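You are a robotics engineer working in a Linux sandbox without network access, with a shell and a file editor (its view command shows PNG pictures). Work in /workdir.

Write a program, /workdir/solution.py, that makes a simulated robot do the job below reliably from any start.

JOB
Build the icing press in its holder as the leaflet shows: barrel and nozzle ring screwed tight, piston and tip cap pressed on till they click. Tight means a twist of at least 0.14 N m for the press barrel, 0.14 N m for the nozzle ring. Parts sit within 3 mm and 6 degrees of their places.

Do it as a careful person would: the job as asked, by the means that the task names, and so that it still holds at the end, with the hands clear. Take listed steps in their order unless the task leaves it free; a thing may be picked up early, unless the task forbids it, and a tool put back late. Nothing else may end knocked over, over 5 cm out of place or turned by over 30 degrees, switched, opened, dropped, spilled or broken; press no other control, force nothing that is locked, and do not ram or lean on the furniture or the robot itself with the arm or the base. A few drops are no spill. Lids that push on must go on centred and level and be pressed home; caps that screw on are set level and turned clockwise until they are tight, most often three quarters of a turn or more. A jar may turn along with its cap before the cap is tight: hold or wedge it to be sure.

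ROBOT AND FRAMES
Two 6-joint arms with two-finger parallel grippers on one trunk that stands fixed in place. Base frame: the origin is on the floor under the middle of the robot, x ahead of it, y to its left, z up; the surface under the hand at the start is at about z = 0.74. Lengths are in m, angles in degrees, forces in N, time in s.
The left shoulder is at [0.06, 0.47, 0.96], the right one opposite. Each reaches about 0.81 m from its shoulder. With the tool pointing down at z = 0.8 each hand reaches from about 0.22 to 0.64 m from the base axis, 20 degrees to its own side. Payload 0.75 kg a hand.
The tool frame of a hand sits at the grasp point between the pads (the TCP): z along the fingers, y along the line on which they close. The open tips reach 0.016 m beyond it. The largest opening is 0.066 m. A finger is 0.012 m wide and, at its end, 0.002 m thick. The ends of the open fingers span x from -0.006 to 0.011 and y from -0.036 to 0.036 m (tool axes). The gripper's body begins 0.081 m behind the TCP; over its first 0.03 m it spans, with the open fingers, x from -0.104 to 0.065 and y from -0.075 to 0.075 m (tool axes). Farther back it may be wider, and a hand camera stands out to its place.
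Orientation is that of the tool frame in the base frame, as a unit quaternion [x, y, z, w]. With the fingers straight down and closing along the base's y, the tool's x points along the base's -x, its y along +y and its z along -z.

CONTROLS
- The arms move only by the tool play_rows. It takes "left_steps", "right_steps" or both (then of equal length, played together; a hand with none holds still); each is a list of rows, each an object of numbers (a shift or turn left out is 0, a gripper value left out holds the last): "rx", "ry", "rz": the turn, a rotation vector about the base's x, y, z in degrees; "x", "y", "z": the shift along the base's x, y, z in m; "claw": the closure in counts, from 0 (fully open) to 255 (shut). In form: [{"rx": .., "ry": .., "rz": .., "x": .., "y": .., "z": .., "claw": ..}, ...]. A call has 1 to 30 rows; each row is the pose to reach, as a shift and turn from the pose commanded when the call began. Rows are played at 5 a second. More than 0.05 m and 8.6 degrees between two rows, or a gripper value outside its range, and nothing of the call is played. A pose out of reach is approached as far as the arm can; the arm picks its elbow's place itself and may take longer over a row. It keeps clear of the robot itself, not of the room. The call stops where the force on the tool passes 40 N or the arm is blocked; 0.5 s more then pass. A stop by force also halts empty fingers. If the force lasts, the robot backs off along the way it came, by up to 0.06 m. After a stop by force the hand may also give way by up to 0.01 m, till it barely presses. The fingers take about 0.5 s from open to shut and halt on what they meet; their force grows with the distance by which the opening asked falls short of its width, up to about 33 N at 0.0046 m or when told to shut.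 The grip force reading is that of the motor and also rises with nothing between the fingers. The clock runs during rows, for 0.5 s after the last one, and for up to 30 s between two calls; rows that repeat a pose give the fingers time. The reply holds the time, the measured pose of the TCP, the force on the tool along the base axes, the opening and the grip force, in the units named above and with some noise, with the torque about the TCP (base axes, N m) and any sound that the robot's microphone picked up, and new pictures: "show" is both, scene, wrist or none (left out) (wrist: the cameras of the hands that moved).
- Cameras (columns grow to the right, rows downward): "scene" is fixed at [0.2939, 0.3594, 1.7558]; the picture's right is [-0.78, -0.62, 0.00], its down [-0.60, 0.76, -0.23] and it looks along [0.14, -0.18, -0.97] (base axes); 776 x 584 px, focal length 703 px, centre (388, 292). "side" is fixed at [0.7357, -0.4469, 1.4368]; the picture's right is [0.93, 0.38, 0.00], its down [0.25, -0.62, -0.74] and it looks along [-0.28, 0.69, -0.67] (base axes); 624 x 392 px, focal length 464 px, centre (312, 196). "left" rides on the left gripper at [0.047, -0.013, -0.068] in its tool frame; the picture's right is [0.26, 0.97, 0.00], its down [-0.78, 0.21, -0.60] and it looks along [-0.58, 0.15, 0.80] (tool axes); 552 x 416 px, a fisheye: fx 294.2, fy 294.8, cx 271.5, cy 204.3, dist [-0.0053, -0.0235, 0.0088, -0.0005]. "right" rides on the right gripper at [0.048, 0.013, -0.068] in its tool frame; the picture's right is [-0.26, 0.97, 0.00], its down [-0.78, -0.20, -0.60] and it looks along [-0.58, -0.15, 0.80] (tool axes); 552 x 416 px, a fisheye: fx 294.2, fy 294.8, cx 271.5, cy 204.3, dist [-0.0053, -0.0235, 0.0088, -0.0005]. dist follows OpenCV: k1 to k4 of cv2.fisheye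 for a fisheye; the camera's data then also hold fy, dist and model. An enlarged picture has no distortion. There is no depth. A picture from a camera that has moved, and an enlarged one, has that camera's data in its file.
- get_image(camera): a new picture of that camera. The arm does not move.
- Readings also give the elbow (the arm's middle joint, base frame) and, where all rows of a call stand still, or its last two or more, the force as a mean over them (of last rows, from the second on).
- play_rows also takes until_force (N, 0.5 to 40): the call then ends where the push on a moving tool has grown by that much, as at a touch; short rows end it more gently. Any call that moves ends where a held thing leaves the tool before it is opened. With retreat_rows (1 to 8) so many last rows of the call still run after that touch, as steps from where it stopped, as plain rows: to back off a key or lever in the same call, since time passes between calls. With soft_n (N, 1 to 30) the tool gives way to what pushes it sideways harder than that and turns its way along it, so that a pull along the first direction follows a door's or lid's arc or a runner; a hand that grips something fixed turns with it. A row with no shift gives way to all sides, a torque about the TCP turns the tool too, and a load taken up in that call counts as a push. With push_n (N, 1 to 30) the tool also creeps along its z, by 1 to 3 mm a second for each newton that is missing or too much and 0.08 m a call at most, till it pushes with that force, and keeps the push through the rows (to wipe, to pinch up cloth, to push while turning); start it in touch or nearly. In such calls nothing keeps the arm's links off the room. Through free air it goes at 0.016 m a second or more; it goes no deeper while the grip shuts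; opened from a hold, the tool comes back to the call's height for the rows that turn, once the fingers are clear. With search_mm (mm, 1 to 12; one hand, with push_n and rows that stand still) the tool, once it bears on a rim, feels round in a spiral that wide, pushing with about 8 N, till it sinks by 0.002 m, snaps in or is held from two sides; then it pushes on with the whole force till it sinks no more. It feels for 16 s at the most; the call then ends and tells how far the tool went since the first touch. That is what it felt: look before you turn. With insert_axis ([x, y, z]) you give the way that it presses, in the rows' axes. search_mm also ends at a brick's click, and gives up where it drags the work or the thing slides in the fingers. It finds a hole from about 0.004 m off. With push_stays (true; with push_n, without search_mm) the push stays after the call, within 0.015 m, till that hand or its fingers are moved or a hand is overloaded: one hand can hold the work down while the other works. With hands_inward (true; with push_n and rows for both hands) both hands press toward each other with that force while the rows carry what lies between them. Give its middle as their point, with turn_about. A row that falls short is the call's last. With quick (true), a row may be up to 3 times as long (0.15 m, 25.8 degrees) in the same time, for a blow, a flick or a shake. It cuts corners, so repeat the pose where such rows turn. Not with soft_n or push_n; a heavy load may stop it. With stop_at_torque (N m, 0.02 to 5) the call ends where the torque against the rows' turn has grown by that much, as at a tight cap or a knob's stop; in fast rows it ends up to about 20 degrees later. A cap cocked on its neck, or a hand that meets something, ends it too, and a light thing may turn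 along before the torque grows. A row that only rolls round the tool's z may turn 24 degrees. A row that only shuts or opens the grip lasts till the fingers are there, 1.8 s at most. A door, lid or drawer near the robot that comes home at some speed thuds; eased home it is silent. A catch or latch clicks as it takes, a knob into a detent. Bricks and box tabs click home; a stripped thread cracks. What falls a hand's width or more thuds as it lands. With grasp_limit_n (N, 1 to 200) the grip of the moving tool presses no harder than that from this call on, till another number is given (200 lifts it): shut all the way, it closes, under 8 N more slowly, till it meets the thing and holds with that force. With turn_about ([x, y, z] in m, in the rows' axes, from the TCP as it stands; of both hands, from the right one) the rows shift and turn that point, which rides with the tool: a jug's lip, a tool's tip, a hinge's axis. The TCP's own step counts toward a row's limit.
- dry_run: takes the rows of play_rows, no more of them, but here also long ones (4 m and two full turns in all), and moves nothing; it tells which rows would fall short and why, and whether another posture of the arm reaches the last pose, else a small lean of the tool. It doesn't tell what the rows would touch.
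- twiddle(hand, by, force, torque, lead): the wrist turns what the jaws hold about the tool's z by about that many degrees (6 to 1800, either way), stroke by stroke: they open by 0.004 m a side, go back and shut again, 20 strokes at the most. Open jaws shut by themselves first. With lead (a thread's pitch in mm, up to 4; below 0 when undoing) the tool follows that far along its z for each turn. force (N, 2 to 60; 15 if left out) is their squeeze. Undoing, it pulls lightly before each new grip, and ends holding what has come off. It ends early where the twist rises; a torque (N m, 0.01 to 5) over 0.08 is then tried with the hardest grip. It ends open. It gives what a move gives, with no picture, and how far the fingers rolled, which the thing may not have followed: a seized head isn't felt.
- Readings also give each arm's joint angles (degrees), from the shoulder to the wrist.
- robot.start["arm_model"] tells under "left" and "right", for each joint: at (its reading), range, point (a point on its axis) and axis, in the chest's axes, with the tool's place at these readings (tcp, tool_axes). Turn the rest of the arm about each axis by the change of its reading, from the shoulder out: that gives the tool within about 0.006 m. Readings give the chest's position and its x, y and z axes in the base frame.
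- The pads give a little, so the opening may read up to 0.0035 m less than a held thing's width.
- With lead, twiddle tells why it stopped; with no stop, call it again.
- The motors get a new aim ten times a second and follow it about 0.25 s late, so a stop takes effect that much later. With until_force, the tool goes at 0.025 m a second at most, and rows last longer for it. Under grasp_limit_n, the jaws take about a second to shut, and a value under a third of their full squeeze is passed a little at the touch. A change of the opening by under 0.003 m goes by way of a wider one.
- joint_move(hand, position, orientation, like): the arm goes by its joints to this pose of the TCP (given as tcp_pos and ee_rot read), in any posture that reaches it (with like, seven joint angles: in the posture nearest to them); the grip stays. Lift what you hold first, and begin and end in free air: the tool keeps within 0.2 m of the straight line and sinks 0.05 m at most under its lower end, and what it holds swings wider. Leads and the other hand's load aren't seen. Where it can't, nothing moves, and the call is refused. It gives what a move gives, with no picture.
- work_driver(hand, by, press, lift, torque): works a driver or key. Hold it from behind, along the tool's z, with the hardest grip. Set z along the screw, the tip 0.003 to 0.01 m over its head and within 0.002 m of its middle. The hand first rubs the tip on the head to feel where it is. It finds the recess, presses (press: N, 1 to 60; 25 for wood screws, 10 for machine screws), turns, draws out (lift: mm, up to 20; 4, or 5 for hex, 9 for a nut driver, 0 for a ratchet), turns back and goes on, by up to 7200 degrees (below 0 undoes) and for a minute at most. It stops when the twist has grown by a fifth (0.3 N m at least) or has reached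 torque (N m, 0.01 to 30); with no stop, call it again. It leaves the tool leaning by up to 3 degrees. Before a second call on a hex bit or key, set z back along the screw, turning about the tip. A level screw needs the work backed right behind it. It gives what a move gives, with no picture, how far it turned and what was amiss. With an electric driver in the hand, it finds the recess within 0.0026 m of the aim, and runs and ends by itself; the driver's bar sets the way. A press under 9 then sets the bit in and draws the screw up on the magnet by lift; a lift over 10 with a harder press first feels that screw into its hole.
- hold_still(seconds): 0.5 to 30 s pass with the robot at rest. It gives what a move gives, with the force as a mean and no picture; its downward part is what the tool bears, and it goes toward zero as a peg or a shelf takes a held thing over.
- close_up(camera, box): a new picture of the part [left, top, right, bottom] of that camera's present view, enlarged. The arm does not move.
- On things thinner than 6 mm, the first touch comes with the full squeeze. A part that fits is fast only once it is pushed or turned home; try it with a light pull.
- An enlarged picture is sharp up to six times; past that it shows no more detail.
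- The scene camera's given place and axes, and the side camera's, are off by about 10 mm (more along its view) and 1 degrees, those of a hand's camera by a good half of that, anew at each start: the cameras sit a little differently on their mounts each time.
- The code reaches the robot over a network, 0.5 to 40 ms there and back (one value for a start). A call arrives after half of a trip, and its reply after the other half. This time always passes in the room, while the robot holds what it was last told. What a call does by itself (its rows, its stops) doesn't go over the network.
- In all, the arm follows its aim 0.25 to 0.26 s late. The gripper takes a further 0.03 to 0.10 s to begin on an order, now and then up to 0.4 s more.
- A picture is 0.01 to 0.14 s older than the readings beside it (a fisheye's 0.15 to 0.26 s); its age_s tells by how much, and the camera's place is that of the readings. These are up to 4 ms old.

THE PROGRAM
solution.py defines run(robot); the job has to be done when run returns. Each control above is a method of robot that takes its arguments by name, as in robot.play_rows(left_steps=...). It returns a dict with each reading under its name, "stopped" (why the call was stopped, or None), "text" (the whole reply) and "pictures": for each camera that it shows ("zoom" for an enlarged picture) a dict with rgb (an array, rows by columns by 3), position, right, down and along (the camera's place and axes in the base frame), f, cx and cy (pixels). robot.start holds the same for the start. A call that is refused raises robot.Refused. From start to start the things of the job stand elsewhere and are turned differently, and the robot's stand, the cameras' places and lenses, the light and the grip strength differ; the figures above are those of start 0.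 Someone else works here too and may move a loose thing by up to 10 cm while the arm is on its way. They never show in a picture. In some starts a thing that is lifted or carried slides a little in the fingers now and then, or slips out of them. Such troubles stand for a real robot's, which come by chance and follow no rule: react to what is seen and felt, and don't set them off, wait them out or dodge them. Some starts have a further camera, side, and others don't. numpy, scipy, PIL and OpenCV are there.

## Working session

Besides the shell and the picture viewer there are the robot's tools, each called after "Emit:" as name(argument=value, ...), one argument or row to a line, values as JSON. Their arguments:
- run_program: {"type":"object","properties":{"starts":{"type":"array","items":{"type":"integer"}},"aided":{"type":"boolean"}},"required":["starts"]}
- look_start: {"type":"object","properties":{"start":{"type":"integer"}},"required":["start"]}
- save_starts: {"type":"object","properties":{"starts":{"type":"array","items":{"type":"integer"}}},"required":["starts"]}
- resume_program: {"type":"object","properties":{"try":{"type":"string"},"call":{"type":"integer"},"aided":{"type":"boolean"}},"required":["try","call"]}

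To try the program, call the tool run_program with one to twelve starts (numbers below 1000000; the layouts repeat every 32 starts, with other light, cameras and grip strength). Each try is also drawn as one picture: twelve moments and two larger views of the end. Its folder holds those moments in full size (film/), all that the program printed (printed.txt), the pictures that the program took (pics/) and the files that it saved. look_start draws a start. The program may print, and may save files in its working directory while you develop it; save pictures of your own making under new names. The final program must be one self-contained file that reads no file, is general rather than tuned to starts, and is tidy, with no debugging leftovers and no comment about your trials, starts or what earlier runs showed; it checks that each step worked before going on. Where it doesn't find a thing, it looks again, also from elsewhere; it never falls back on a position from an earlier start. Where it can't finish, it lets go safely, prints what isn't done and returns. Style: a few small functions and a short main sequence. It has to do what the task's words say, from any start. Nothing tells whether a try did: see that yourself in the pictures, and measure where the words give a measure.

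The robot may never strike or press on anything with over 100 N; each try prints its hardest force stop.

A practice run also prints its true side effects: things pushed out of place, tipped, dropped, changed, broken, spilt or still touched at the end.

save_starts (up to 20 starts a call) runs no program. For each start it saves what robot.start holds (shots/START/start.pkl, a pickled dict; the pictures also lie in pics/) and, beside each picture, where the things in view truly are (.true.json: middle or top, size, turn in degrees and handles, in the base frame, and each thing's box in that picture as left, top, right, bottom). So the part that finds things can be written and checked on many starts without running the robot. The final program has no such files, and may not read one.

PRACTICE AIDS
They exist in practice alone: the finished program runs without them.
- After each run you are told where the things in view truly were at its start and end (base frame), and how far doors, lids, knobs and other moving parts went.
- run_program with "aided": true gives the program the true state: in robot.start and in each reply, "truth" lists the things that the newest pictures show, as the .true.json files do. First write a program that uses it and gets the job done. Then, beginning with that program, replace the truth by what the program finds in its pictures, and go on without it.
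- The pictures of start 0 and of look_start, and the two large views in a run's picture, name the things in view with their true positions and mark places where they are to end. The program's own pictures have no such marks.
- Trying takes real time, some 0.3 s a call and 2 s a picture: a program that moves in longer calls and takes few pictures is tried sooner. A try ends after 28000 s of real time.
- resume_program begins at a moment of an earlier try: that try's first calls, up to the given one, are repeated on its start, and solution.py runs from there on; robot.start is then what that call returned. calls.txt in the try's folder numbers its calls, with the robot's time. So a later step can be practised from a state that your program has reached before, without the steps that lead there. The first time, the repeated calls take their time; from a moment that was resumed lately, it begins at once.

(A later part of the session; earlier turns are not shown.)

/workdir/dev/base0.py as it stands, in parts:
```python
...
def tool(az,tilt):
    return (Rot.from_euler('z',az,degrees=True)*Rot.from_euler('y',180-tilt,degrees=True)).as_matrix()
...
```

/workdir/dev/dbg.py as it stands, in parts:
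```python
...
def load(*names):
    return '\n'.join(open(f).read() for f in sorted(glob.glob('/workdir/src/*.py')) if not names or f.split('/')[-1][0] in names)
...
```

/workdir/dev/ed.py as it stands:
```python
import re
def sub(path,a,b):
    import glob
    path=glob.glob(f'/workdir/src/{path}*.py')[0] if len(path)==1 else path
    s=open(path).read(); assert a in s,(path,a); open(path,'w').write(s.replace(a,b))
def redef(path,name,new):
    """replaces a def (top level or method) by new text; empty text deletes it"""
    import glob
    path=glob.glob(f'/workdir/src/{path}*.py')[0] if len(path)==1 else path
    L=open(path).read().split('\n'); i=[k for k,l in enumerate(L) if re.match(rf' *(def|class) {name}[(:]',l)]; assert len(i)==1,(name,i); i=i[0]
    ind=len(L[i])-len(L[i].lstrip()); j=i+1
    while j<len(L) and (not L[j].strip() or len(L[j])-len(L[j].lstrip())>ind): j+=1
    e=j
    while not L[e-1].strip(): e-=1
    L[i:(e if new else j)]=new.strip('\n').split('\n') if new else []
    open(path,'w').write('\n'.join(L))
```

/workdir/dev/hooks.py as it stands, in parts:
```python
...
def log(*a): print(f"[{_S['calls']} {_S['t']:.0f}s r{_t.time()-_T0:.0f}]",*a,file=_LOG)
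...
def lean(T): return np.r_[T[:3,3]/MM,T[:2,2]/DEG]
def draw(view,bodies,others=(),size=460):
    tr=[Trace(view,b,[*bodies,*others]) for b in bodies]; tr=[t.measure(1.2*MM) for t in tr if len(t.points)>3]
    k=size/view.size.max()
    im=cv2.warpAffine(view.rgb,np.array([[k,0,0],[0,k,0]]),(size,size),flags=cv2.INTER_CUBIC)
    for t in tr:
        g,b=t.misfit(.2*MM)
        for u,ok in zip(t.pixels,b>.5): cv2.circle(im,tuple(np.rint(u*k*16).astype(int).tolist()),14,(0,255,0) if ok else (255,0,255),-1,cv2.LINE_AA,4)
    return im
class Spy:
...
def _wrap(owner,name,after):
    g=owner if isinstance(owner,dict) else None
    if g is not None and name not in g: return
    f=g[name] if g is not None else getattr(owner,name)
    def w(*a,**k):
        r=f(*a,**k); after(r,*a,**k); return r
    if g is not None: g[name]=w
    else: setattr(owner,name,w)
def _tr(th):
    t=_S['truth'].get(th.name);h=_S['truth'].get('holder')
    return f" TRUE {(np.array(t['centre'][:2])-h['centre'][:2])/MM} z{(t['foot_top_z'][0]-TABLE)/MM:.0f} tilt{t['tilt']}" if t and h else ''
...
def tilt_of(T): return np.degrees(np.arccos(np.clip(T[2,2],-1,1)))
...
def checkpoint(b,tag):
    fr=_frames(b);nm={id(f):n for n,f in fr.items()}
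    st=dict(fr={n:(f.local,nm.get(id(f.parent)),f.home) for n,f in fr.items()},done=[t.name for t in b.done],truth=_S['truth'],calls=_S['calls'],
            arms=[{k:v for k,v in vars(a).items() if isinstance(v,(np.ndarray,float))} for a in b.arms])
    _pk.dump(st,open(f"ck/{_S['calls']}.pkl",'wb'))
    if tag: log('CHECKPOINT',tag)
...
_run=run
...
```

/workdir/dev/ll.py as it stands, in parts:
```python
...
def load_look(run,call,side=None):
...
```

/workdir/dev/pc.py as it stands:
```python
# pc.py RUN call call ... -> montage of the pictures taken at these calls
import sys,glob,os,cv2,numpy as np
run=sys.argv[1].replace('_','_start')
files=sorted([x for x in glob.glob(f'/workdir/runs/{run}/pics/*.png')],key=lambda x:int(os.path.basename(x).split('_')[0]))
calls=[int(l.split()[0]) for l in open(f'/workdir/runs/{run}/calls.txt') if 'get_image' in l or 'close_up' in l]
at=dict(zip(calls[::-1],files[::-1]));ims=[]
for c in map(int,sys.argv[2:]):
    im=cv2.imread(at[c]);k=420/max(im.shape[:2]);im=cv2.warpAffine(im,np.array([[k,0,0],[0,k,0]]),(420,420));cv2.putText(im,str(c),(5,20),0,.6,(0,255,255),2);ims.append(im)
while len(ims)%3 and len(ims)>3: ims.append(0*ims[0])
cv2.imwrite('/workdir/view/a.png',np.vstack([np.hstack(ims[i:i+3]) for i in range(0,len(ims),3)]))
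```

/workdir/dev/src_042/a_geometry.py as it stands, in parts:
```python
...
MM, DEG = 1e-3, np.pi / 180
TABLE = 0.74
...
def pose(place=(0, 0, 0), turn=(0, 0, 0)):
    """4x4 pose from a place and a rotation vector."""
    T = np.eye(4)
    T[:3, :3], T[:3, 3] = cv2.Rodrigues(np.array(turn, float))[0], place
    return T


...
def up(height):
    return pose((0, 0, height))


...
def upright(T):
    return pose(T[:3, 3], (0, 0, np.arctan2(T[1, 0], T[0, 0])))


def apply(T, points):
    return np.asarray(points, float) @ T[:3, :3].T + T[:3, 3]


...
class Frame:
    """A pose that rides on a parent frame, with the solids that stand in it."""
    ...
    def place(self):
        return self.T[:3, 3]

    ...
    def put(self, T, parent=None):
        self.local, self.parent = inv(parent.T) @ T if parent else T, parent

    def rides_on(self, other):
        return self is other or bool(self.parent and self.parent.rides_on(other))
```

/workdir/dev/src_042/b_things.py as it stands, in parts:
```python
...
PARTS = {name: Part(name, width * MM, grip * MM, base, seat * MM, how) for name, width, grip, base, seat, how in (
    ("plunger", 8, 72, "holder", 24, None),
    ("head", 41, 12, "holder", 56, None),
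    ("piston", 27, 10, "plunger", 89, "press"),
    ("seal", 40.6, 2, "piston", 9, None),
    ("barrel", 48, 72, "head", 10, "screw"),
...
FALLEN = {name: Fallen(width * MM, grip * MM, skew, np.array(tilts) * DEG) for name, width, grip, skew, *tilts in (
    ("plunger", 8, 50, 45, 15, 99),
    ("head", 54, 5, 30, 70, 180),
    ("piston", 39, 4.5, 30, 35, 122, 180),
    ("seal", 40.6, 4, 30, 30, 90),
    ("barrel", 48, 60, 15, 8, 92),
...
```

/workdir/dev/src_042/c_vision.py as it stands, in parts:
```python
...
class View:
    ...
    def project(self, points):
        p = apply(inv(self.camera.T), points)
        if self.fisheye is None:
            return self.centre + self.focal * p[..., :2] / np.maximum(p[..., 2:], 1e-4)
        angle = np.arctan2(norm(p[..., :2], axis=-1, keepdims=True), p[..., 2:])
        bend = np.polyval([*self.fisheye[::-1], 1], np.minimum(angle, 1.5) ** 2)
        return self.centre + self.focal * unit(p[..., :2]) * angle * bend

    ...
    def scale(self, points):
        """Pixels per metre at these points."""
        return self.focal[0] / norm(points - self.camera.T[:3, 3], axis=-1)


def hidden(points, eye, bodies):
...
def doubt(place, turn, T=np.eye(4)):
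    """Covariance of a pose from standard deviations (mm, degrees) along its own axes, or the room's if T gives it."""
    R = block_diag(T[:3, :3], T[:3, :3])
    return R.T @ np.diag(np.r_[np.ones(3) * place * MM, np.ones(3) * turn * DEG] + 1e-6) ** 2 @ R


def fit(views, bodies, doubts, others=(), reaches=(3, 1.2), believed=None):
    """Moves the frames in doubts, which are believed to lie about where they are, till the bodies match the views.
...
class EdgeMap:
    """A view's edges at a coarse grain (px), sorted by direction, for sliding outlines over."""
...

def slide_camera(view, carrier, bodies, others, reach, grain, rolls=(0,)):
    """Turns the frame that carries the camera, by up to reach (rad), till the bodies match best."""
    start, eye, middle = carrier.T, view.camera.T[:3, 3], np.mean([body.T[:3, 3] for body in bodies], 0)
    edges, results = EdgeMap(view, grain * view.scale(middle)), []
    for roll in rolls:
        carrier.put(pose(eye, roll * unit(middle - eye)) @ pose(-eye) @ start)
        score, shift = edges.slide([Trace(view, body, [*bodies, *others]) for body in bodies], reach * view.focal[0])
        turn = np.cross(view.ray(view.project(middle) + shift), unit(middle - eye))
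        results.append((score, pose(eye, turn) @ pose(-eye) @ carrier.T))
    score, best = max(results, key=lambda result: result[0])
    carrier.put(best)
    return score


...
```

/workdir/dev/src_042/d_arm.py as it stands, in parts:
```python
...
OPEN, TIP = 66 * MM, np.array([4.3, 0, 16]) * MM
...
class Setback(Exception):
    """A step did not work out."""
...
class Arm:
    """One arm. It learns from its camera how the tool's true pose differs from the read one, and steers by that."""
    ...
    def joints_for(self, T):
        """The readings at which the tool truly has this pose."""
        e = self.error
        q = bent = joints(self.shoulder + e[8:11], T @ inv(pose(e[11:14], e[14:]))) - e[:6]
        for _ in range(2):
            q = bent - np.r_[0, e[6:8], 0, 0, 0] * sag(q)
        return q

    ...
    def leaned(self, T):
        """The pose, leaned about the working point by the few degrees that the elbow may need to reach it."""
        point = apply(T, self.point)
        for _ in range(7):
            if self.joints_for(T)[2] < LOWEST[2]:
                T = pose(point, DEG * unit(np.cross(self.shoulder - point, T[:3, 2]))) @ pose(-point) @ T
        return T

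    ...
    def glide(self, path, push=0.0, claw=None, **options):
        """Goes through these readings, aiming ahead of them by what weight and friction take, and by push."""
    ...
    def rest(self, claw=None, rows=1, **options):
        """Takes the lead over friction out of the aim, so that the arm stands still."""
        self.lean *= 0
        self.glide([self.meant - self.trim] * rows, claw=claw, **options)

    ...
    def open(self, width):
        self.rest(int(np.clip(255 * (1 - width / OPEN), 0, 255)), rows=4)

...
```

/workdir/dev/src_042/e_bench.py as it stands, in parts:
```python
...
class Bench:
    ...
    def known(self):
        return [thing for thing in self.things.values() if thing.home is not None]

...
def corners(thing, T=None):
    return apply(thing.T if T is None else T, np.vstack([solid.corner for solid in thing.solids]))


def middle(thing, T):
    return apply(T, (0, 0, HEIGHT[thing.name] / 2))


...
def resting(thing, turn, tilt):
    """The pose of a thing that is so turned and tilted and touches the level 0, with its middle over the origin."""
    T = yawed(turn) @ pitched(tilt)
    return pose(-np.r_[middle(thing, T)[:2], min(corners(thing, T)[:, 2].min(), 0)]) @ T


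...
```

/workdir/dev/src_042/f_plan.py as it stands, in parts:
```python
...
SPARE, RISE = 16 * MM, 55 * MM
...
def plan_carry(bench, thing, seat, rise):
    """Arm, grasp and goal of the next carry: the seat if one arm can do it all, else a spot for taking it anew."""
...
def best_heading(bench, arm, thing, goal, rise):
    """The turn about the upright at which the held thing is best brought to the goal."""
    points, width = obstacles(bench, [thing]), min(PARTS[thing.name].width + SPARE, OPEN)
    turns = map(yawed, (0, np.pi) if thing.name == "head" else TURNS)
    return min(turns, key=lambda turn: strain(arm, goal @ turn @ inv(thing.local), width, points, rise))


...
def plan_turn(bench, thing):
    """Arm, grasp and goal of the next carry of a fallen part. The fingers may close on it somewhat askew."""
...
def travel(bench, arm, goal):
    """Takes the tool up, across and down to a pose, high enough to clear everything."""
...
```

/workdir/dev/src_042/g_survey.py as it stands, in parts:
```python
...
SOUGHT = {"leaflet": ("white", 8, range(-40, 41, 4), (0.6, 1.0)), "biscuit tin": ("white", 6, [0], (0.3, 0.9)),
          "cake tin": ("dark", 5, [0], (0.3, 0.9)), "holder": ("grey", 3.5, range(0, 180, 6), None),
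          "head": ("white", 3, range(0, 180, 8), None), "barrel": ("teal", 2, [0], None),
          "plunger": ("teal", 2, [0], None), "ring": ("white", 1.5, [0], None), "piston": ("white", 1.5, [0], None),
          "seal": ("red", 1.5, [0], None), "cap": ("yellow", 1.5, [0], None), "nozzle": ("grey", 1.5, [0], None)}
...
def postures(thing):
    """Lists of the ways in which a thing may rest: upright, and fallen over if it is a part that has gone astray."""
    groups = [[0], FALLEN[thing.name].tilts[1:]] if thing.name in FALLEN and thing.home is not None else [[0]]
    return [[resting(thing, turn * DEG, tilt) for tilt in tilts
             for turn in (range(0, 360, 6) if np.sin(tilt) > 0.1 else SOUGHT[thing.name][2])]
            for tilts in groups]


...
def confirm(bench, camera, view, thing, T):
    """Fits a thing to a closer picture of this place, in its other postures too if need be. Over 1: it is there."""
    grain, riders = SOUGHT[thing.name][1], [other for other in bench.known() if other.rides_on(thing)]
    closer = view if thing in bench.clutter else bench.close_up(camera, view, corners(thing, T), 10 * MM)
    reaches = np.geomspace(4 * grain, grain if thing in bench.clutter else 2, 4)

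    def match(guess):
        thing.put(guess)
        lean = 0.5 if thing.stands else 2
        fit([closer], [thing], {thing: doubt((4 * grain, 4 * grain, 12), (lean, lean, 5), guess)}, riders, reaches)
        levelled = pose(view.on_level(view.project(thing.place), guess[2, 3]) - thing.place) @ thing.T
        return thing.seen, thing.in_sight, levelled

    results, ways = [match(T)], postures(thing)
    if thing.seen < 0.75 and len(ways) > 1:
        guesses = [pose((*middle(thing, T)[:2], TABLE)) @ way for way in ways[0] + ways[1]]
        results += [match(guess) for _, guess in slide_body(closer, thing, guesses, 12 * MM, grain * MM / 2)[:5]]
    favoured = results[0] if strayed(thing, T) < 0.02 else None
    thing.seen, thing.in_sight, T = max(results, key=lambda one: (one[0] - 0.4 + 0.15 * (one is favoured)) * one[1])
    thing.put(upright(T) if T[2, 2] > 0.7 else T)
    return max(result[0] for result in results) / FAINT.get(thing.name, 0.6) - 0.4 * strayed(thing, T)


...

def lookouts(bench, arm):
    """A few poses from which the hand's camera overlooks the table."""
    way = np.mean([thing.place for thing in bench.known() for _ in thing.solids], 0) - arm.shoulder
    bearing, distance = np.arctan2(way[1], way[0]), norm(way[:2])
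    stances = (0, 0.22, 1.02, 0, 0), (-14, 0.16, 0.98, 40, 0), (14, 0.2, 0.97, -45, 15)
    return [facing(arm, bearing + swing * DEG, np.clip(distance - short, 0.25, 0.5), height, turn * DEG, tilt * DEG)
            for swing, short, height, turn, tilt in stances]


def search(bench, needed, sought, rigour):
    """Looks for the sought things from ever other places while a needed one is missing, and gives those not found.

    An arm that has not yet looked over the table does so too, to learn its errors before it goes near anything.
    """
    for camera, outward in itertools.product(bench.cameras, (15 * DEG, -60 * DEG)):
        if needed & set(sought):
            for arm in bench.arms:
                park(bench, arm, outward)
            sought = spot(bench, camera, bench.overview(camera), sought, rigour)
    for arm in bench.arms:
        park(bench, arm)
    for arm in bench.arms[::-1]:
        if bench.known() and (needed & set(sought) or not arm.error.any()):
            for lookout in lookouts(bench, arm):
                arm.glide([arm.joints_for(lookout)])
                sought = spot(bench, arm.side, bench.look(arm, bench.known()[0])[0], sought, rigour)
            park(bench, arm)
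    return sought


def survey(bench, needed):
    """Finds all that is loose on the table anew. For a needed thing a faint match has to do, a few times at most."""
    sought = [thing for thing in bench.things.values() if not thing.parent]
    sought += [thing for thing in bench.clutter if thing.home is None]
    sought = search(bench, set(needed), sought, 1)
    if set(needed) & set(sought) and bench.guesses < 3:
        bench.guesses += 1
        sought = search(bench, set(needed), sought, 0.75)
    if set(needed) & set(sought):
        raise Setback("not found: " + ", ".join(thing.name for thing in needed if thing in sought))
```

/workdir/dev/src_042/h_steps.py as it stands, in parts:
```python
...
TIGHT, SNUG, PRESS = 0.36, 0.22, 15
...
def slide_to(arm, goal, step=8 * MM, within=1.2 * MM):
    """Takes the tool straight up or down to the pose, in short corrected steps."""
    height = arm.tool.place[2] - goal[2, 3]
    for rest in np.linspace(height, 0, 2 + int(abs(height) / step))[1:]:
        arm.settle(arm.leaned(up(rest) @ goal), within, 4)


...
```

View /workdir/view/a.png

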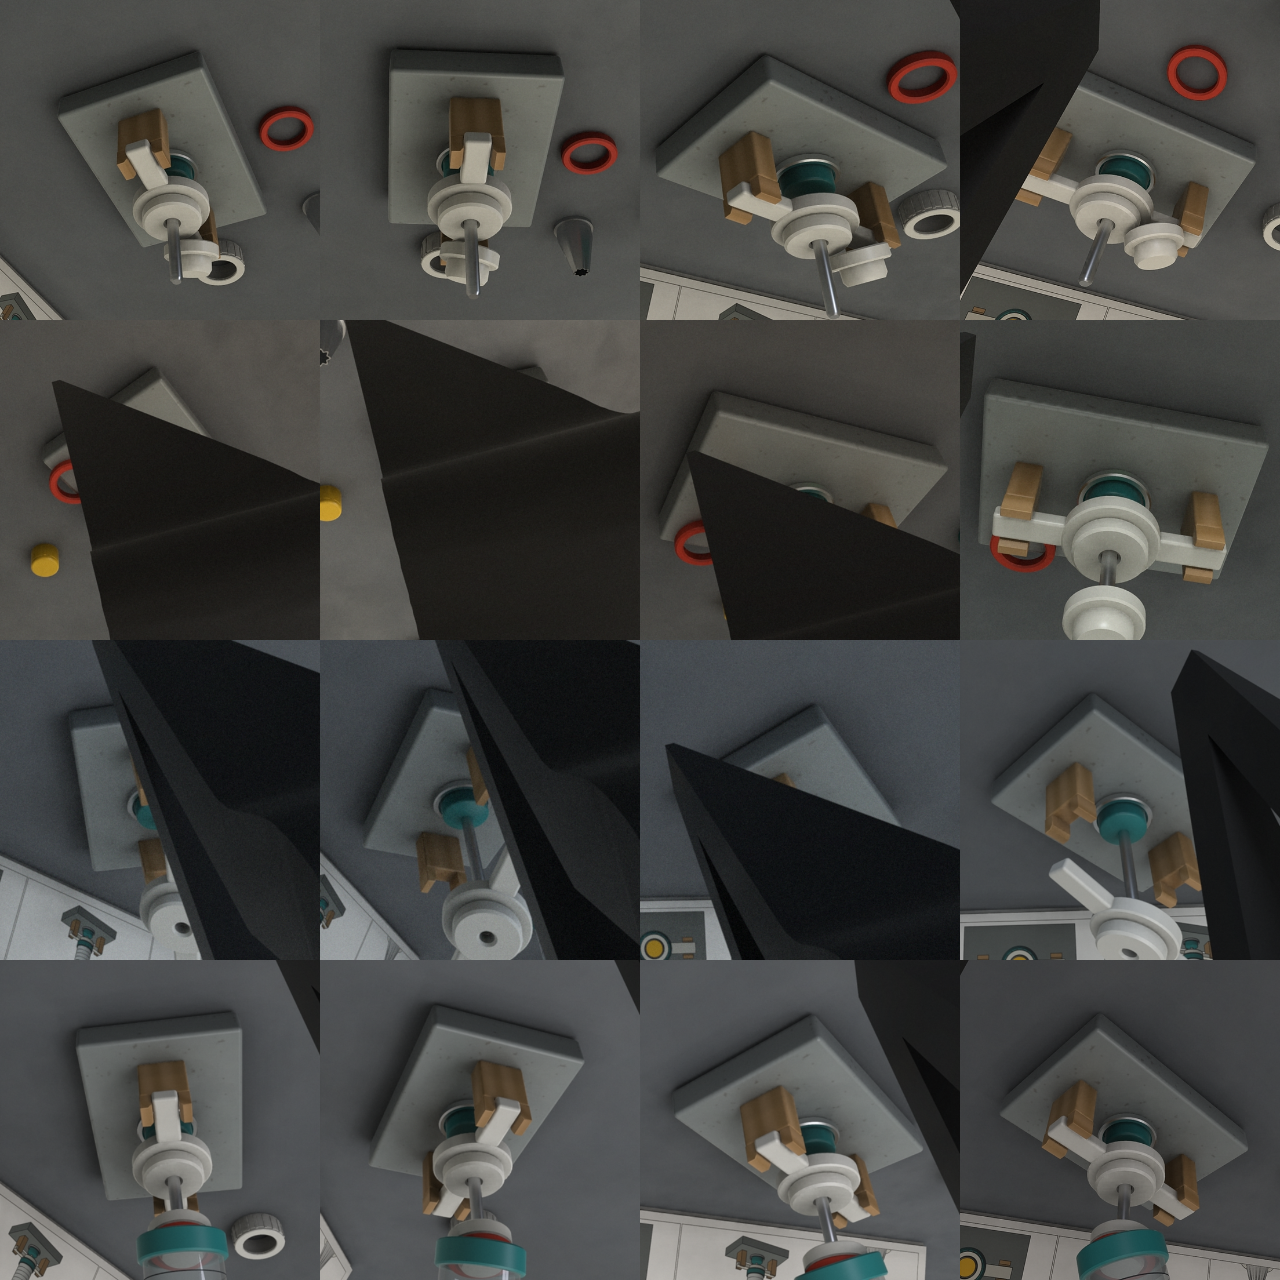

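```bash
cd /workdir; grep -E 'SETBACK|confirm.* seal' runs/037_start102/log.txt | awk -F'[][]' '$2+0>440' | cut -c1-110 | head -24; for s in 124 102 122 111 100; do python - <<EOF
import pickle,glob
f=max(glob.glob('runs/037_start$s/ck/[0-9]*.pkl'),key=lambda x:int(x.split('/')[-1][:-4]) if int(x.split('/')[-1][:-4])<={124:363,102:509,122:369,111:620,100:577}[$s] else 0)
t=pickle.load(open(f,'rb'))['truth'];n={124:'piston',102:'seal',122:'head'}.get($s,'barrel');print(f,t[n]['centre'],t[n]['tilt'],t['holder']['centre'])
EOF
done; grep -E '^\[5[2-7][0-9] .*look' runs/037_start100/log.txt | cut -c1-50
```

```text
[442 582s r826] SETBACK the right arm stopped: stopped in row 21 (right hand): the held thing left the tool; t
[456 603s r853] confirm scene seal False 0.01/148 [542.5 -182.3] [0.48, 0.05, 0.768]
[457 603s r864] confirm scene seal False 0.61/147 [498.5 62.4] [0.48, 0.05, 0.768]
[458 603s r866] confirm scene seal False 0.56/146 [492.9 36.6] [0.48, 0.05, 0.768]
[464 624s r883] confirm scene seal False 0.01/147 [539.0 -182.2] [0.48, 0.05, 0.768]
[465 624s r898] confirm scene seal False 0.58/147 [498.8 61.8] [0.48, 0.05, 0.768]
[466 624s r901] confirm scene seal False 0.60/146 [493.8 38.3] [0.48, 0.05, 0.768]
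[470 644s r917] confirm side seal False 0.02/145 [538.0 -179.4] [0.48, 0.05, 0.768]
[474 662s r939] confirm side seal False 0.03/145 [541.2 -185.4] [0.48, 0.05, 0.768]
[482 692s r978] confirm right seal False 0.03/146 [546.6 -180.8] [0.48, 0.05, 0.768]
[487 702s r1003] confirm right seal False 0.01/147 [545.5 -181.8] [0.48, 0.05, 0.768]
[492 714s r1031] confirm right seal False 0.04/144 [536.9 -174.6] [0.48, 0.05, 0.768]
[500 741s r1075] confirm left seal False 0.60/155 [541.1 -175.5] [0.48, 0.05, 0.768]
[505 752s r1106] confirm left seal True 0.62/147 [540.5 -171.3] [0.48, 0.05, 0.768]
[515 774s r1146] confirm scene seal False 0.01/100 [540.1 -170.9] [0.48, 0.05, 0.768]
[516 774s r1160] confirm scene seal False 0.56/146 [492.5 36.2] [0.48, 0.05, 0.768]
[517 774s r1163] confirm scene seal False 0.60/147 [498.1 61.5] [0.48, 0.05, 0.768]
[524 795s r1181] confirm scene seal False 0.01/100 [539.4 -173.0] [0.48, 0.05, 0.768]
[525 795s r1203] confirm scene seal False 0.60/146 [493.3 38.6] [0.48, 0.05, 0.768]
[526 795s r1205] confirm scene seal False 0.63/147 [497.9 59.7] [0.48, 0.05, 0.768]
[530 816s r1217] confirm side seal False 0.02/134 [542.2 -172.4] [0.48, 0.05, 0.768]
[534 833s r1237] confirm side seal False 0.04/131 [534.9 -158.5] [0.48, 0.05, 0.768]
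[542 863s r1279] confirm right seal False 0.05/147 [542.3 -167.1] [0.48, 0.05, 0.768]
[547 872s r1303] confirm right seal False 0.02/143 [544.7 -170.2] [0.48, 0.05, 0.768]
runs/037_start124/ck/363.pkl [0.486, 0.249, 0.822] 24 [0.475, 0.217, 0.774]
runs/037_start102/ck/509.pkl [0.48, 0.05, 0.768] 0 [0.446, 0.109, 0.774]
runs/037_start122/ck/369.pkl [0.528, 0.048, 0.866] 21 [0.528, 0.051, 0.774]
runs/037_start111/ck/620.pkl [0.557, 0.16, 0.91] 21 [0.544, 0.146, 0.774]
runs/037_start100/ck/577.pkl [0.318, 0.009, 0.883] 69 [0.3, -0.046, 0.774]
[529 887s r1482] look45 r w65.8 holder 0.67/490 [0
[539 925s r1780] look46 r w65.8 holder 0.66/432 [0
[549 964s r1991] look47 r w65.8 holder 0.77/430 [0
[557 1013s r2156] look48 l w32.0 holder 0.44/210 [
[567 1051s r2331] look49 l w32.0 holder 0.66/244 [
[577 1091s r2506] look50 l w32.0 holder 0.39/292 [
```

```bash
cd /workdir; python dev/pc.py 037_102 457 500 505
```

```text
(no output)
```

View /workdir/view/a.png

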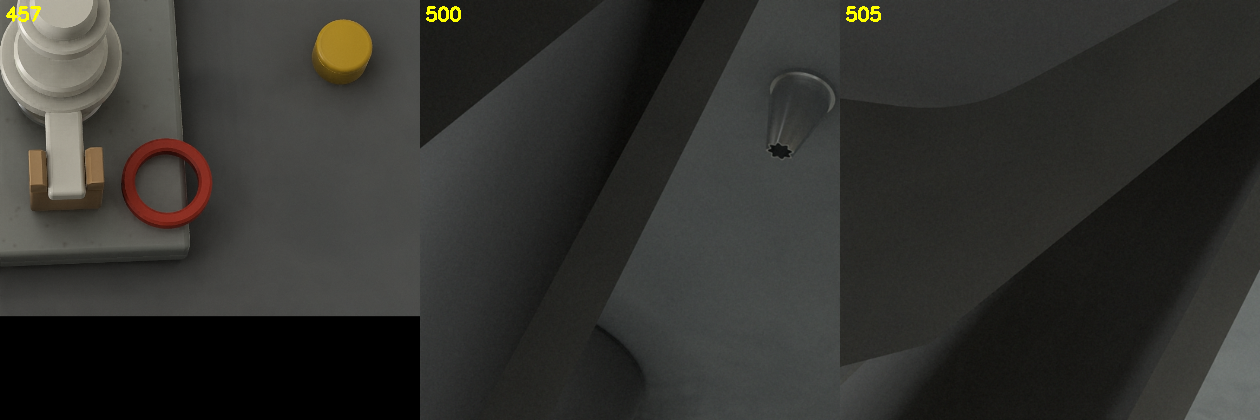

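```bash
cd /workdir/dev; python - <<'EOF'
from ed import *
redef('c','slide','''
    def scores(self, traces, reach):
        """The score of the traces' outline for each shift, in steps of the grain and up to reach (px) either way."""
        cells = np.rint((np.vstack([t.pixels for t in traces]) + 0.5) / self.grain - 0.5).astype(int)
        normals = np.vstack([t.normals for t in traces])
        turns = np.rint(np.arctan2(normals[:, 1], normals[:, 0]) / (15 * DEG)).astype(int) % 12
        n, (_, height, width) = int(reach / self.grain) + 1, self.maps.shape
        total = np.zeros((2 * n + 1, 2 * n + 1), np.float32)
        for (x, y), turn in zip(cells.tolist(), turns.tolist()):
            x0, y0, x1, y1 = max(x - n, 0), max(y - n, 0), min(x + n + 1, width), min(y + n + 1, height)
            total[y0 - y + n:y1 - y + n, x0 - x + n:x1 - x + n] += self.maps[turn, y0:y1, x0:x1]
        return total / (len(cells) + 10)

    def slide(self, traces, reach):
        """The best score of the traces' outline within reach (px), and the shift (px) that gives it."""
        scores = self.scores(traces, reach)
        _, score, _, best = cv2.minMaxLoc(scores)
        return score, (np.array(best) - len(scores) // 2) * self.grain
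''')
sub('c','''def slide_camera(''','''def slide_in_space(views, body, starts, reach, others):
    """The body's best match to all views within reach (m) of each pose, best first. The others' edges don't count."""
    shifts, edges, results = np.array(list(itertools.product(np.arange(-reach, reach, 2 * MM), repeat=3))), [], []
    for view in views:
        mask, grain = np.ones(view.size[::-1], np.uint8), 2 * MM * view.scale(others[0].place)
        for trace in (Trace(view, other, others) for other in others):
            along = 2 * grain * trace.normals[:, ::-1] * [1, -1]
            dashes = np.stack([trace.pixels - along, trace.pixels + along], 1).astype(np.int32)
            cv2.polylines(mask, list(dashes), False, 0, int(1.5 * grain))
        edges.append(EdgeMap(view, grain, mask))
    for start in starts:
        total, centre = 0, apply(start, body.solids[0].middle)
        for view, edge_map in zip(views, edges):
            steps = np.rint((view.project(centre + shifts) - view.project(centre)) / edge_map.grain).astype(int)
            scores = edge_map.scores([Trace(view, Frame(start, None, body.solids))], abs(steps).max() * edge_map.grain)
            total = total + scores.T[tuple(steps.T + len(scores) // 2)]
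        results.append((total.max(), pose(shifts[total.argmax()]) @ start))
    return sorted(results, key=lambda result: -result[0])


def slide_camera(''')
sub('g','''    grain, riders = SOUGHT[thing.name][1], [other for other in bench.known() if other.rides_on(thing)]
''','''    grain, in_the_way = SOUGHT[thing.name][1], [other for other in bench.known() if other.rides_on(thing)]
    in_the_way += [piece for arm in bench.arms if arm.side == camera for piece in arm.hand]
''')
sub('g','guess)}, riders, reaches)','guess)}, in_the_way, reaches)')
EOF
cat > s8.py <<'EOF'
from ll import *
CASES={'124':('piston',(319,327,337,350,357,363)),'102':('seal',(481,486,491,499,504,509)),'122':('head',(303,316,331,344,358,369)),'111':('barrel',(580,590,600,607,612,620)),'100':('barrel',(529,539,549,557,567,577))}
for r in sys.argv[1].split(','):
    name,cs=CASES[r];views=[];hands=[]
    for c in cs[::-1]:
        b_,arm,V=load_look('037_start'+r,c)
        if not views: b=b_
        D=b.holder.T@inv(b_.holder.T)
        v=V[0 if name in('barrel','head') else 1];v.camera=Frame(D@arm.camera.T);views.append(v);hands+=[Frame(D@p.T,None,p.solids) for p in arm.hand]
    tr=pickle.load(open(f'/workdir/runs/037_start{r}/ck/{cs[-1]}.pkl','rb'))['truth']
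    print(r,name,'TRUE',(np.array(tr[name]['centre'])-[*tr['holder']['centre'][:2],TABLE])/MM,tr[name]['tilt'])
    for n in [name]+sys.argv[2:]:
        th=b.things[n];others=[o for o in b.known() if o is not th];t=time.time()
        cells=apply(b.holder.T,list(itertools.product((-.06,0,.06),(-.03,.03),(.04,.1,.16))))
        res=slide_in_space(views,th,[pose(c)@w for c in cells for w in postures(th)[0]],.031,others)
        for s,T in res[:4]:
            th.put(T);fit(views,[th],{th:doubt(6,15)},others+hands,(8,6,4,3,2,1.2))
            print('  ',n,f'{s:.2f}',(middle(th,T)-b.holder.place)/MM,'->',(middle(th,th.T)-b.holder.place)/MM,f'tilt {np.degrees(np.arccos(th.T[2,2])):.0f} {th.seen:.2f}/{th.in_sight} {time.time()-t:.0f}s')
EOF
python s8.py 124,102,122,111,100
```

```text
124 piston TRUE [11. 32. 82.] 24
   piston 0.54 [11.87 35.7  79.  ] -> [ 9.7  32.   80.58] tilt 14 0.31/776 1s
   piston 0.50 [-2.89  0.51 73.  ] -> [-7.75  0.44 72.05] tilt 8 0.40/500 1s
   piston 0.50 [-3.11 -2.51 75.  ] -> [ 1.95 -0.94 70.92] tilt 11 0.30/247 2s
   piston 0.50 [18.08 30.73 79.  ] -> [15.49 30.68 77.18] tilt 13 0.28/723 2s
102 seal TRUE [ 34. -59.  28.] 0
   seal 0.52 [ 33.68 -59.98  29.  ] -> [ 33.96 -58.79  27.66] tilt 1 0.91/209 1s
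   seal 0.34 [-1.67  0.67 73.  ] -> [ 0.31 -0.13 73.01] tilt 0 0.49/126 1s
   seal 0.33 [-4.33  1.33 21.  ] -> [-0.23  1.39 26.9 ] tilt 2 0.65/44 2s
   seal 0.33 [-4.33  1.33 75.  ] -> [ 0.57  0.46 76.83] tilt 29 0.25/196 2s
122 head TRUE [  0.  -3. 126.] 21
   head 0.59 [ -1.77  -6.02 123.  ] -> [ -1.16  -3.14 125.78] tilt 20 0.66/714 22s
   head 0.58 [  0.23  -4.02 123.  ] -> [ -1.18  -3.16 125.82] tilt 20 0.57/721 23s
   head 0.58 [ -1.77  -6.02 121.  ] -> [ -1.16  -3.14 125.78] tilt 20 0.66/714 23s
   head 0.55 [ -1.77  -6.02 123.  ] -> [ -0.1   -2.46 123.5 ] tilt 11 0.39/711 24s
111 barrel TRUE [ 13.  14. 170.] 21
   barrel 0.47 [ 32.11  31.73 170.  ] -> [ 28.95  26.64 166.7 ] tilt 7 0.34/1860 2s
   barrel 0.47 [ 34.11  15.73 222.  ] -> [ 30.01  15.28 219.54] tilt 3 0.33/1600 3s
   barrel 0.46 [ 24.72   8.3  186.  ] -> [ 26.41  10.21 183.09] tilt 7 0.30/1836 3s
   barrel 0.45 [ 30.68  33.13 168.  ] -> [ 28.66  26.32 166.71] tilt 7 0.34/1852 4s
100 barrel TRUE [ 18.  55. 143.] 69
   barrel 0.44 [ 47.04 -25.87 222.  ] -> [ 47.55 -21.23 220.49] tilt 3 0.21/1684 2s
   barrel 0.44 [ 20.87  55.95 186.  ] -> [ 17.11  55.95 187.91] tilt 2 0.18/1876 3s
   barrel 0.42 [ -2.96 -46.04 220.  ] -> [ -2.07 -44.15 217.21] tilt 2 0.26/1206 3s
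   barrel 0.40 [ 18.87  53.95 172.  ] -> [ 16.05  51.93 171.41] tilt 4 0.18/1824 3s
```

```bash
cd /workdir/dev; sed -i 's/for w in postures(th)\[0\]\]/for w in [yawed(a*DEG)@pitched(t)@up(-HEIGHT[n]\/2) for t in (0,20*DEG,40*DEG,*FALLEN[n].tilts[1:]) for a in (range(0,360,20) if np.sin(t)>.1 else SOUGHT[n][2])]]/; s/(.04,.1,.16)/(.05,.11,.17)/; s/res\[:4\]/res[:3]/' s8.py; (python s8.py 124,111,100 > /tmp/a.txt & python s8.py 102 ring cap nozzle > /tmp/b.txt; wait); cat /tmp/a.txt /tmp/b.txt
```

```text
124 piston TRUE [11. 32. 82.] 24
   piston 0.68 [18.08 30.73 73.  ] -> [14.36 30.26 70.83] tilt 146 0.35/412 26s
   piston 0.67 [70.08 18.73 97.  ] -> [68.82 17.25 97.67] tilt 35 0.18/538 26s
   piston 0.67 [78.08 16.73 91.  ] -> [75.95 18.1  86.67] tilt 32 0.23/639 27s
111 barrel TRUE [ 13.  14. 170.] 21
   barrel 0.69 [  6.72   8.3  173.  ] -> [ 12.94  13.35 169.3 ] tilt 22 0.72/2031 59s
   barrel 0.65 [  7.28  11.7  169.  ] -> [ 12.94  13.35 169.29] tilt 22 0.72/2030 59s
   barrel 0.63 [  7.28  13.7  171.  ] -> [ 12.96  13.34 169.28] tilt 22 0.71/2023 60s
100 barrel TRUE [ 18.  55. 143.] 69
   barrel 0.52 [ 14.87  81.95 129.  ] -> [ 13.27  83.83 126.09] tilt 38 0.27/1724 37s
   barrel 0.50 [ 24.87  61.95 131.  ] -> [ 21.36  57.7  132.79] tilt 51 0.37/1557 38s
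   barrel 0.49 [ 14.96  42.04 135.  ] -> [ 13.89  39.41 134.45] tilt 101 0.31/1377 38s
102 seal TRUE [ 34. -59.  28.] 0
   seal 0.54 [ 33.68 -57.98  27.  ] -> [ 33.97 -58.79  27.65] tilt 1 0.91/209 25s
   seal 0.51 [ 35.68 -61.98  23.  ] -> [ 33.96 -58.79  27.67] tilt 1 0.91/210 25s
   seal 0.51 [ 35.68 -61.98  23.  ] -> [ 33.95 -58.79  27.68] tilt 1 0.91/210 26s
   ring 0.44 [ 45.68 -47.98  75.  ] -> [ 44.29 -38.16  65.46] tilt 98 0.12/259 27s
   ring 0.44 [-50.33 -20.67  41.  ] -> [-49.29 -21.14  43.59] tilt 42 0.16/666 27s
   ring 0.44 [-1.67  0.67 79.  ] -> [-4.98  2.02 83.19] tilt 42 0.34/374 28s
   cap 0.52 [ 31.68 -65.98  93.  ] -> [ 29.01 -60.37  85.8 ] tilt 98 0.05/233 24s
   cap 0.51 [ -1.67   0.67 133.  ] -> [  1.54   0.66 124.79] tilt 3 0.80/87 24s
   cap 0.51 [54.33 -9.33 85.  ] -> [56.16 -9.6  86.55] tilt 89 0.02/109 24s
   nozzle 0.44 [-50.33 -16.67  21.  ] -> [-41.19 -17.61  11.99] tilt 117 0.30/391 22s
   nozzle 0.43 [-46.98 -25.33  19.  ] -> [-41.81 -29.57  18.35] tilt 32 0.24/396 22s
   nozzle 0.43 [-50.98 -23.33  19.  ] -> [-42.05 -21.56  12.19] tilt 119 0.26/364 22s
```

```bash
cd /workdir/dev; sed 's/for s,T in res\[:3\]:/for k,(s,T) in [x for x in enumerate(res) if norm(middle(th,x[1][1])-b.holder.place-[.011,.032,.08])<.006][:8]:/; s/print(.  .,n,/print(k,round(np.degrees(np.arccos(T[2,2]))),/' s8.py > s9.py; cat >> s9.py <<'EOF'
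            if th.seen>.5: best=th.T
th.put(res[1][1])
cv2.imwrite('/workdir/view/a.png',np.vstack([np.hstack([draw(v,[th],size=400) for v in views[i:i+3]]) for i in (0,3)])[...,::-1])
EOF
python s9.py 124
```

```text
124 piston TRUE [11. 32. 82.] 24
8 20 0.61 [11.87 35.7  81.  ] -> [11.53 32.68 81.98] tilt 24 0.83/852 16s
9 20 0.60 [ 7.87 35.7  83.  ] -> [11.53 32.66 81.98] tilt 24 0.84/847 16s
29 20 0.56 [ 9.87 35.7  83.  ] -> [11.51 32.68 81.99] tilt 24 0.83/843 17s
33 0 0.54 [11.87 35.7  79.  ] -> [ 9.7  32.   80.58] tilt 14 0.31/776 17s
41 20 0.53 [ 7.87 35.7  83.  ] -> [13.16 32.63 78.89] tilt 26 0.29/769 17s
49 20 0.51 [ 7.87 35.7  83.  ] -> [11.53 32.67 81.98] tilt 24 0.84/845 17s
57 20 0.51 [13.87 35.7  81.  ] -> [11.53 32.67 81.98] tilt 24 0.84/844 18s
59 20 0.50 [13.87 35.7  79.  ] -> [14.72 32.61 77.61] tilt 26 0.29/738 18s
```

View /workdir/view/a.png

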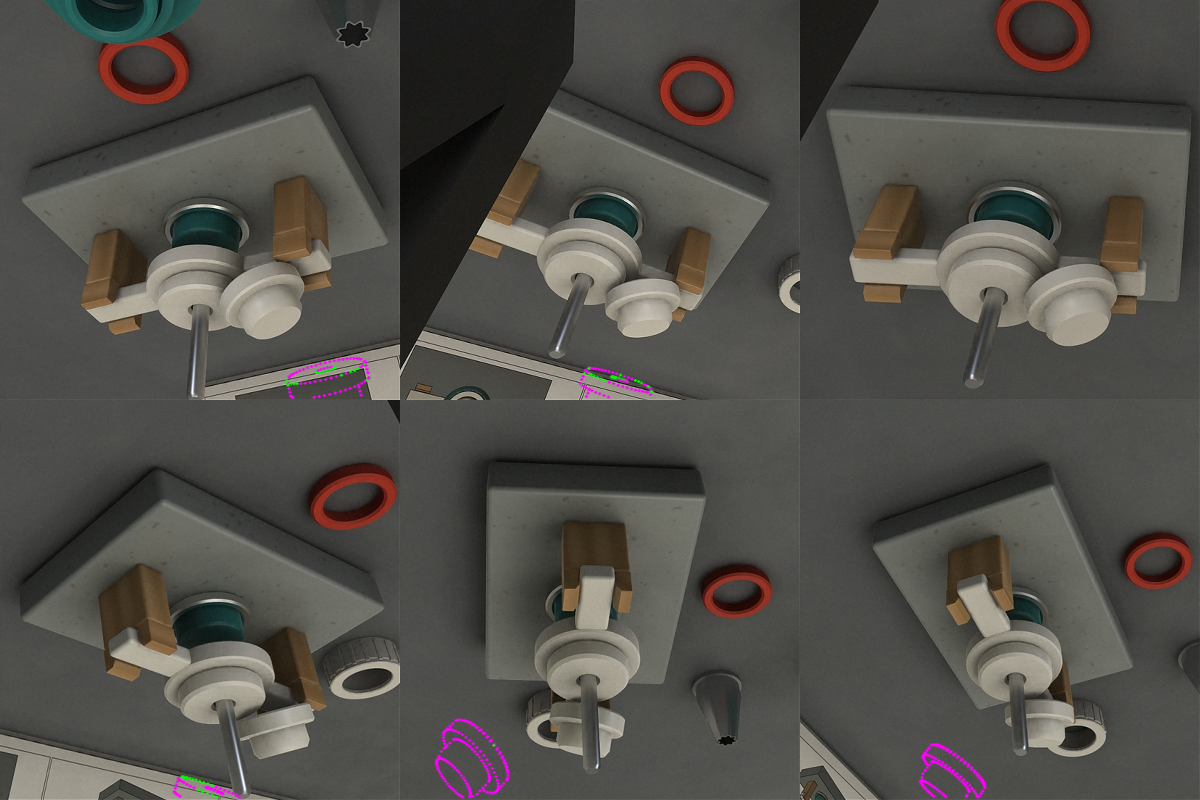

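```bash
cd /workdir/dev; cat x11.py; python - <<'EOF'
from ed import *
sub('g','''def lookouts(bench, arm):
    """A few poses from which the hand's camera overlooks the table."""
    way = np.mean([thing.place for thing in bench.known() for _ in thing.solids], 0) - arm.shoulder
''','''def lookouts(arm, target):
    """A few poses from which the hand's camera overlooks this place."""
    way = target - arm.shoulder
''')
sub('g','''            for lookout in lookouts(bench, arm):''','''            for lookout in lookouts(arm, np.mean([thing.place for thing in bench.known() for _ in thing.solids], 0)):''')
sub('g','''def survey(bench, needed):''','''def search_press(bench, thing):
    """Looks from all round for a lost part on the holder and on the press. Tells whether it is there."""
    holder, others, views, hands = bench.holder, [other for other in bench.known() if other is not thing], [], []
    for arm in bench.arms:
        arm.open(OPEN)
        for lookout in lookouts(arm, holder.place):
            arm.glide([arm.joints_for(lookout)])
            views += bench.look(arm, holder)
            views[-2].camera = views[-1].camera = Frame(inv(holder.T) @ arm.camera.T, holder)
            hands += [Frame(piece.T, None, piece.solids) for piece in arm.hand]
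        park(bench, arm)
    places = itertools.product((-0.06, 0, 0.06), (-0.03, 0.03), (0.03, 0.09, 0.15))
    ways = turned_all_ways(thing, [0, 20 * DEG, 40 * DEG, *FALLEN[thing.name].tilts[1:]])
    starts, found = [holder.T @ pose(place) @ way for place in places for way in ways], []
    for _, T in slide_in_space(views[::2], thing, starts, 0.031, others)[:40]:
        twin = Frame(T, None, thing.solids)
        fit(views, [twin], {twin: doubt(6, 15)}, others + hands, (8, 6, 4, 3, 2, 1.2))
        buried = np.all([hidden(corners(twin), view.camera.place, others) for view in views], 0).mean()
        if twin.seen > 0.52 and twin.in_sight > 150 and buried < 0.25:
            found.append(twin)
    if found:
        twin = max(found, key=lambda twin: (twin.seen - 0.4) * twin.in_sight)
        thing.put(twin.T, holder)
        thing.seen = twin.seen
    return bool(found)


def survey(bench, needed):''')
sub('g','''    if set(needed) & set(sought) and bench.guesses < 3:''','''    for thing in needed:
        in_doubt = thing in sought or not thing.parent and norm(thing.place - bench.holder.place) < 0.11
        if thing.fell and in_doubt and search_press(bench, thing):
            sought = [other for other in sought if other is not thing]
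    if set(needed) & set(sought) and bench.guesses < 3:''')
redef('g','postures','''
def turned_all_ways(thing, tilts):
    return [resting(thing, turn * DEG, tilt) for tilt in tilts
            for turn in (range(0, 360, step) if np.sin(tilt) > 0.1 else SOUGHT[thing.name][2])]


def postures(thing):
    """Lists of the ways in which a thing may rest: upright, and fallen over if it is a part that has gone astray."""
    groups = [[0], FALLEN[thing.name].tilts[1:]] if thing.name in FALLEN and thing.home is not None else [[0]]
    return [turned_all_ways(thing, tilts, 6) for tilts in groups]
''')
sub('g','def turned_all_ways(thing, tilts):','def turned_all_ways(thing, tilts, step):')
sub('g','*FALLEN[thing.name].tilts[1:]])\n    starts','*FALLEN[thing.name].tilts[1:]], 20)\n    starts')
EOF
cat > s10.py <<'EOF'
from ll import *
CASES={'124':('piston',(319,327,337,350,357,363)),'102':('seal',(481,486,491,499,504,509)),'122':('head',(303,316,331,344,358,369)),'111':('barrel',(580,590,600,607,612,620)),'100':('barrel',(529,539,549,557,567,577))}
park=lambda *a:None
Arm.glide=Arm.open=lambda *a,**k:None
def offline(run,cs,n):
    b=load_look(run,cs[-1])[0];it=iter(sorted(cs,key=lambda c:load_look(run,c)[1].side))
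    def look(arm,*t):
        b_,a,V=load_look(run,next(it));arm.tool.local=b.holder.T@inv(b_.holder.T)@a.tool.T
        for f,g in zip(arm.fingers,a.fingers): f.local=g.local
        return V
    b.look=look;th=b.things[n];t=time.time();ok=search_press(b,th)
    print(run,n,ok,(middle(th,th.T)-b.holder.place)/MM,f'tilt {np.degrees(np.arccos(th.T[2,2])):.0f} {th.seen:.2f} {time.time()-t:.0f}s',flush=True)
    if ok:
        try:
            p=plan_carry(b,th,b.things[PARTS[n].base].T@up(PARTS[n].seat),RISE) if th.stands else plan_turn(b,th);print('   plan',p[0].side,p[2] is None)
        except Setback as e: print('  ',e)
if __name__=='__main__':
  for a in sys.argv[1:]:
    r,*n=a.split(':');offline('037_start'+r,CASES[r][1],n[0] if n else CASES[r][0])
EOF
(python s10.py 124 111 100 102:cap > /tmp/a.txt 2>&1 & python s10.py 102 122 102:ring 102:nozzle > /tmp/b.txt 2>&1; wait); cat /tmp/a.txt /tmp/b.txt
```

```text
# fault injection: lets go of some parts on the way to, or over, the seat
_bring=bring;_DR={}
def bring(b,a,t,seat,entry):
    if not _DR:
        rs=np.random.RandomState(int(b.holder.place[0]*1e7)%99991);_DR.update({n:rs.rand() for n in rs.choice(list(PARTS),3,False)});_DR['x']=0
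    u=_DR.pop(t.name,None)
    if u is not None:
        heading=best_heading(b,a,t,inv(t.local),upright(seat.T),max(entry+25*MM,RISE));a.point=t.local[:3,3]
        goal=lambda h:a.leaned(up(h)@upright(seat.T)@heading@inv(t.local))
        travel(b,a,stand_off(b,a,goal(entry+25*MM),seat.place));behold(b,a,t,seat.parent);travel(b,a,goal(entry+(4+16*u)*MM))
        a.open(a.width+8*MM);a.rest(rows=3);b.robot.get_image(camera='scene');b.robot.get_image(camera=a.side);log('CHECKPOINT DROP',t.name,_tr(t))
        slide_to(a,up(45*MM)@a.tool.T,20*MM,4*MM);a.rest(255,rows=12);checkpoint(b,None);raise Setback('dropped on purpose')
    return _bring(b,a,t,seat,entry)
037_start124 piston True [11.49 32.63 81.98] tilt 24 0.74 46s
   plan left True
037_start111 barrel True [ 13.07  13.42 169.31] tilt 21 0.76 68s
   plan left True
037_start100 barrel False [ 83.92 225.65  53.  ] tilt 0 0.00 70s
037_start102 cap True [ 42.41 -62.96  19.59] tilt 74 0.59 48s
   plan right False
037_start102 seal True [ 33.93 -58.81  27.63] tilt 1 0.72 40s
   plan right True
037_start122 head True [ -0.63  -3.46 125.7 ] tilt 21 0.77 83s
   plan right True
037_start102 ring True [-52.1  -88.49 200.18] tilt 88 0.52 49s
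   plan left False
037_start102 nozzle False [  52.03 -162.85   20.04] tilt 0 0.00 48s
```

```bash
cd /workdir; sed -i 's/twin.seen > 0.52 and/twin.seen > 0.61 and/' src/g_survey.py; awk 'length>120' src/*.py; cat > dev/x14.py <<'EOF'

# fault injection: lets go of some parts somewhere over the holder
_bring=bring;_DR={}
class Enough(Exception): pass
def _clock(r,*a,**k):
    if _t.time()-_T0>4200: raise Enough()
_wrap(G,'confirm',_clock);_wrap(Bench,'look',_clock)
_wrap(G,'search_press',lambda r,b,t:log('CHECKPOINT PRESS',t.name,r,f'{t.seen:.2f}',lean(pose(-b.holder.place)@t.T),f't{tilt_of(t.T):.0f}',_tr(t)))
def bring(b,a,t,seat,entry):
    if not _DR:
        rs=np.random.RandomState(int(b.holder.place[0]*1e7)%99991)
        _DR.update({n:(rs.uniform(-.06,.06),rs.choice([-1,1])*rs.uniform(.02,.042),0) for n in rs.choice(list(PARTS),3,False)});_DR['x']=0
    u=_DR.pop(t.name,None)
    if u is not None:
        heading=best_heading(b,a,t,upright(seat.T),max(entry+25*MM,RISE));a.point=t.local[:3,3]
        travel(b,a,a.leaned(pose(b.holder.T[:3,:3]@u)@up(entry+25*MM)@upright(seat.T)@heading@inv(t.local)))
        a.open(a.width+16*MM);a.rest(rows=8);b.robot.get_image(camera='scene');b.robot.get_image(camera=a.side);log('CHECKPOINT DROP',t.name,_tr(t))
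        slide_to(a,up(25*MM)@a.tool.T,20*MM,4*MM);a.rest(255,rows=12);checkpoint(b,None);raise Setback('dropped on purpose')
    if len(_DR)==1 and not t.fell: raise Enough()
    return _bring(b,a,t,seat,entry)
def run(robot):
    try: _run(Spy(robot))
    except Enough: log('END');raise SystemExit('test over')
EOF
./mk dev/x14.py
```

```text
(no output)
```

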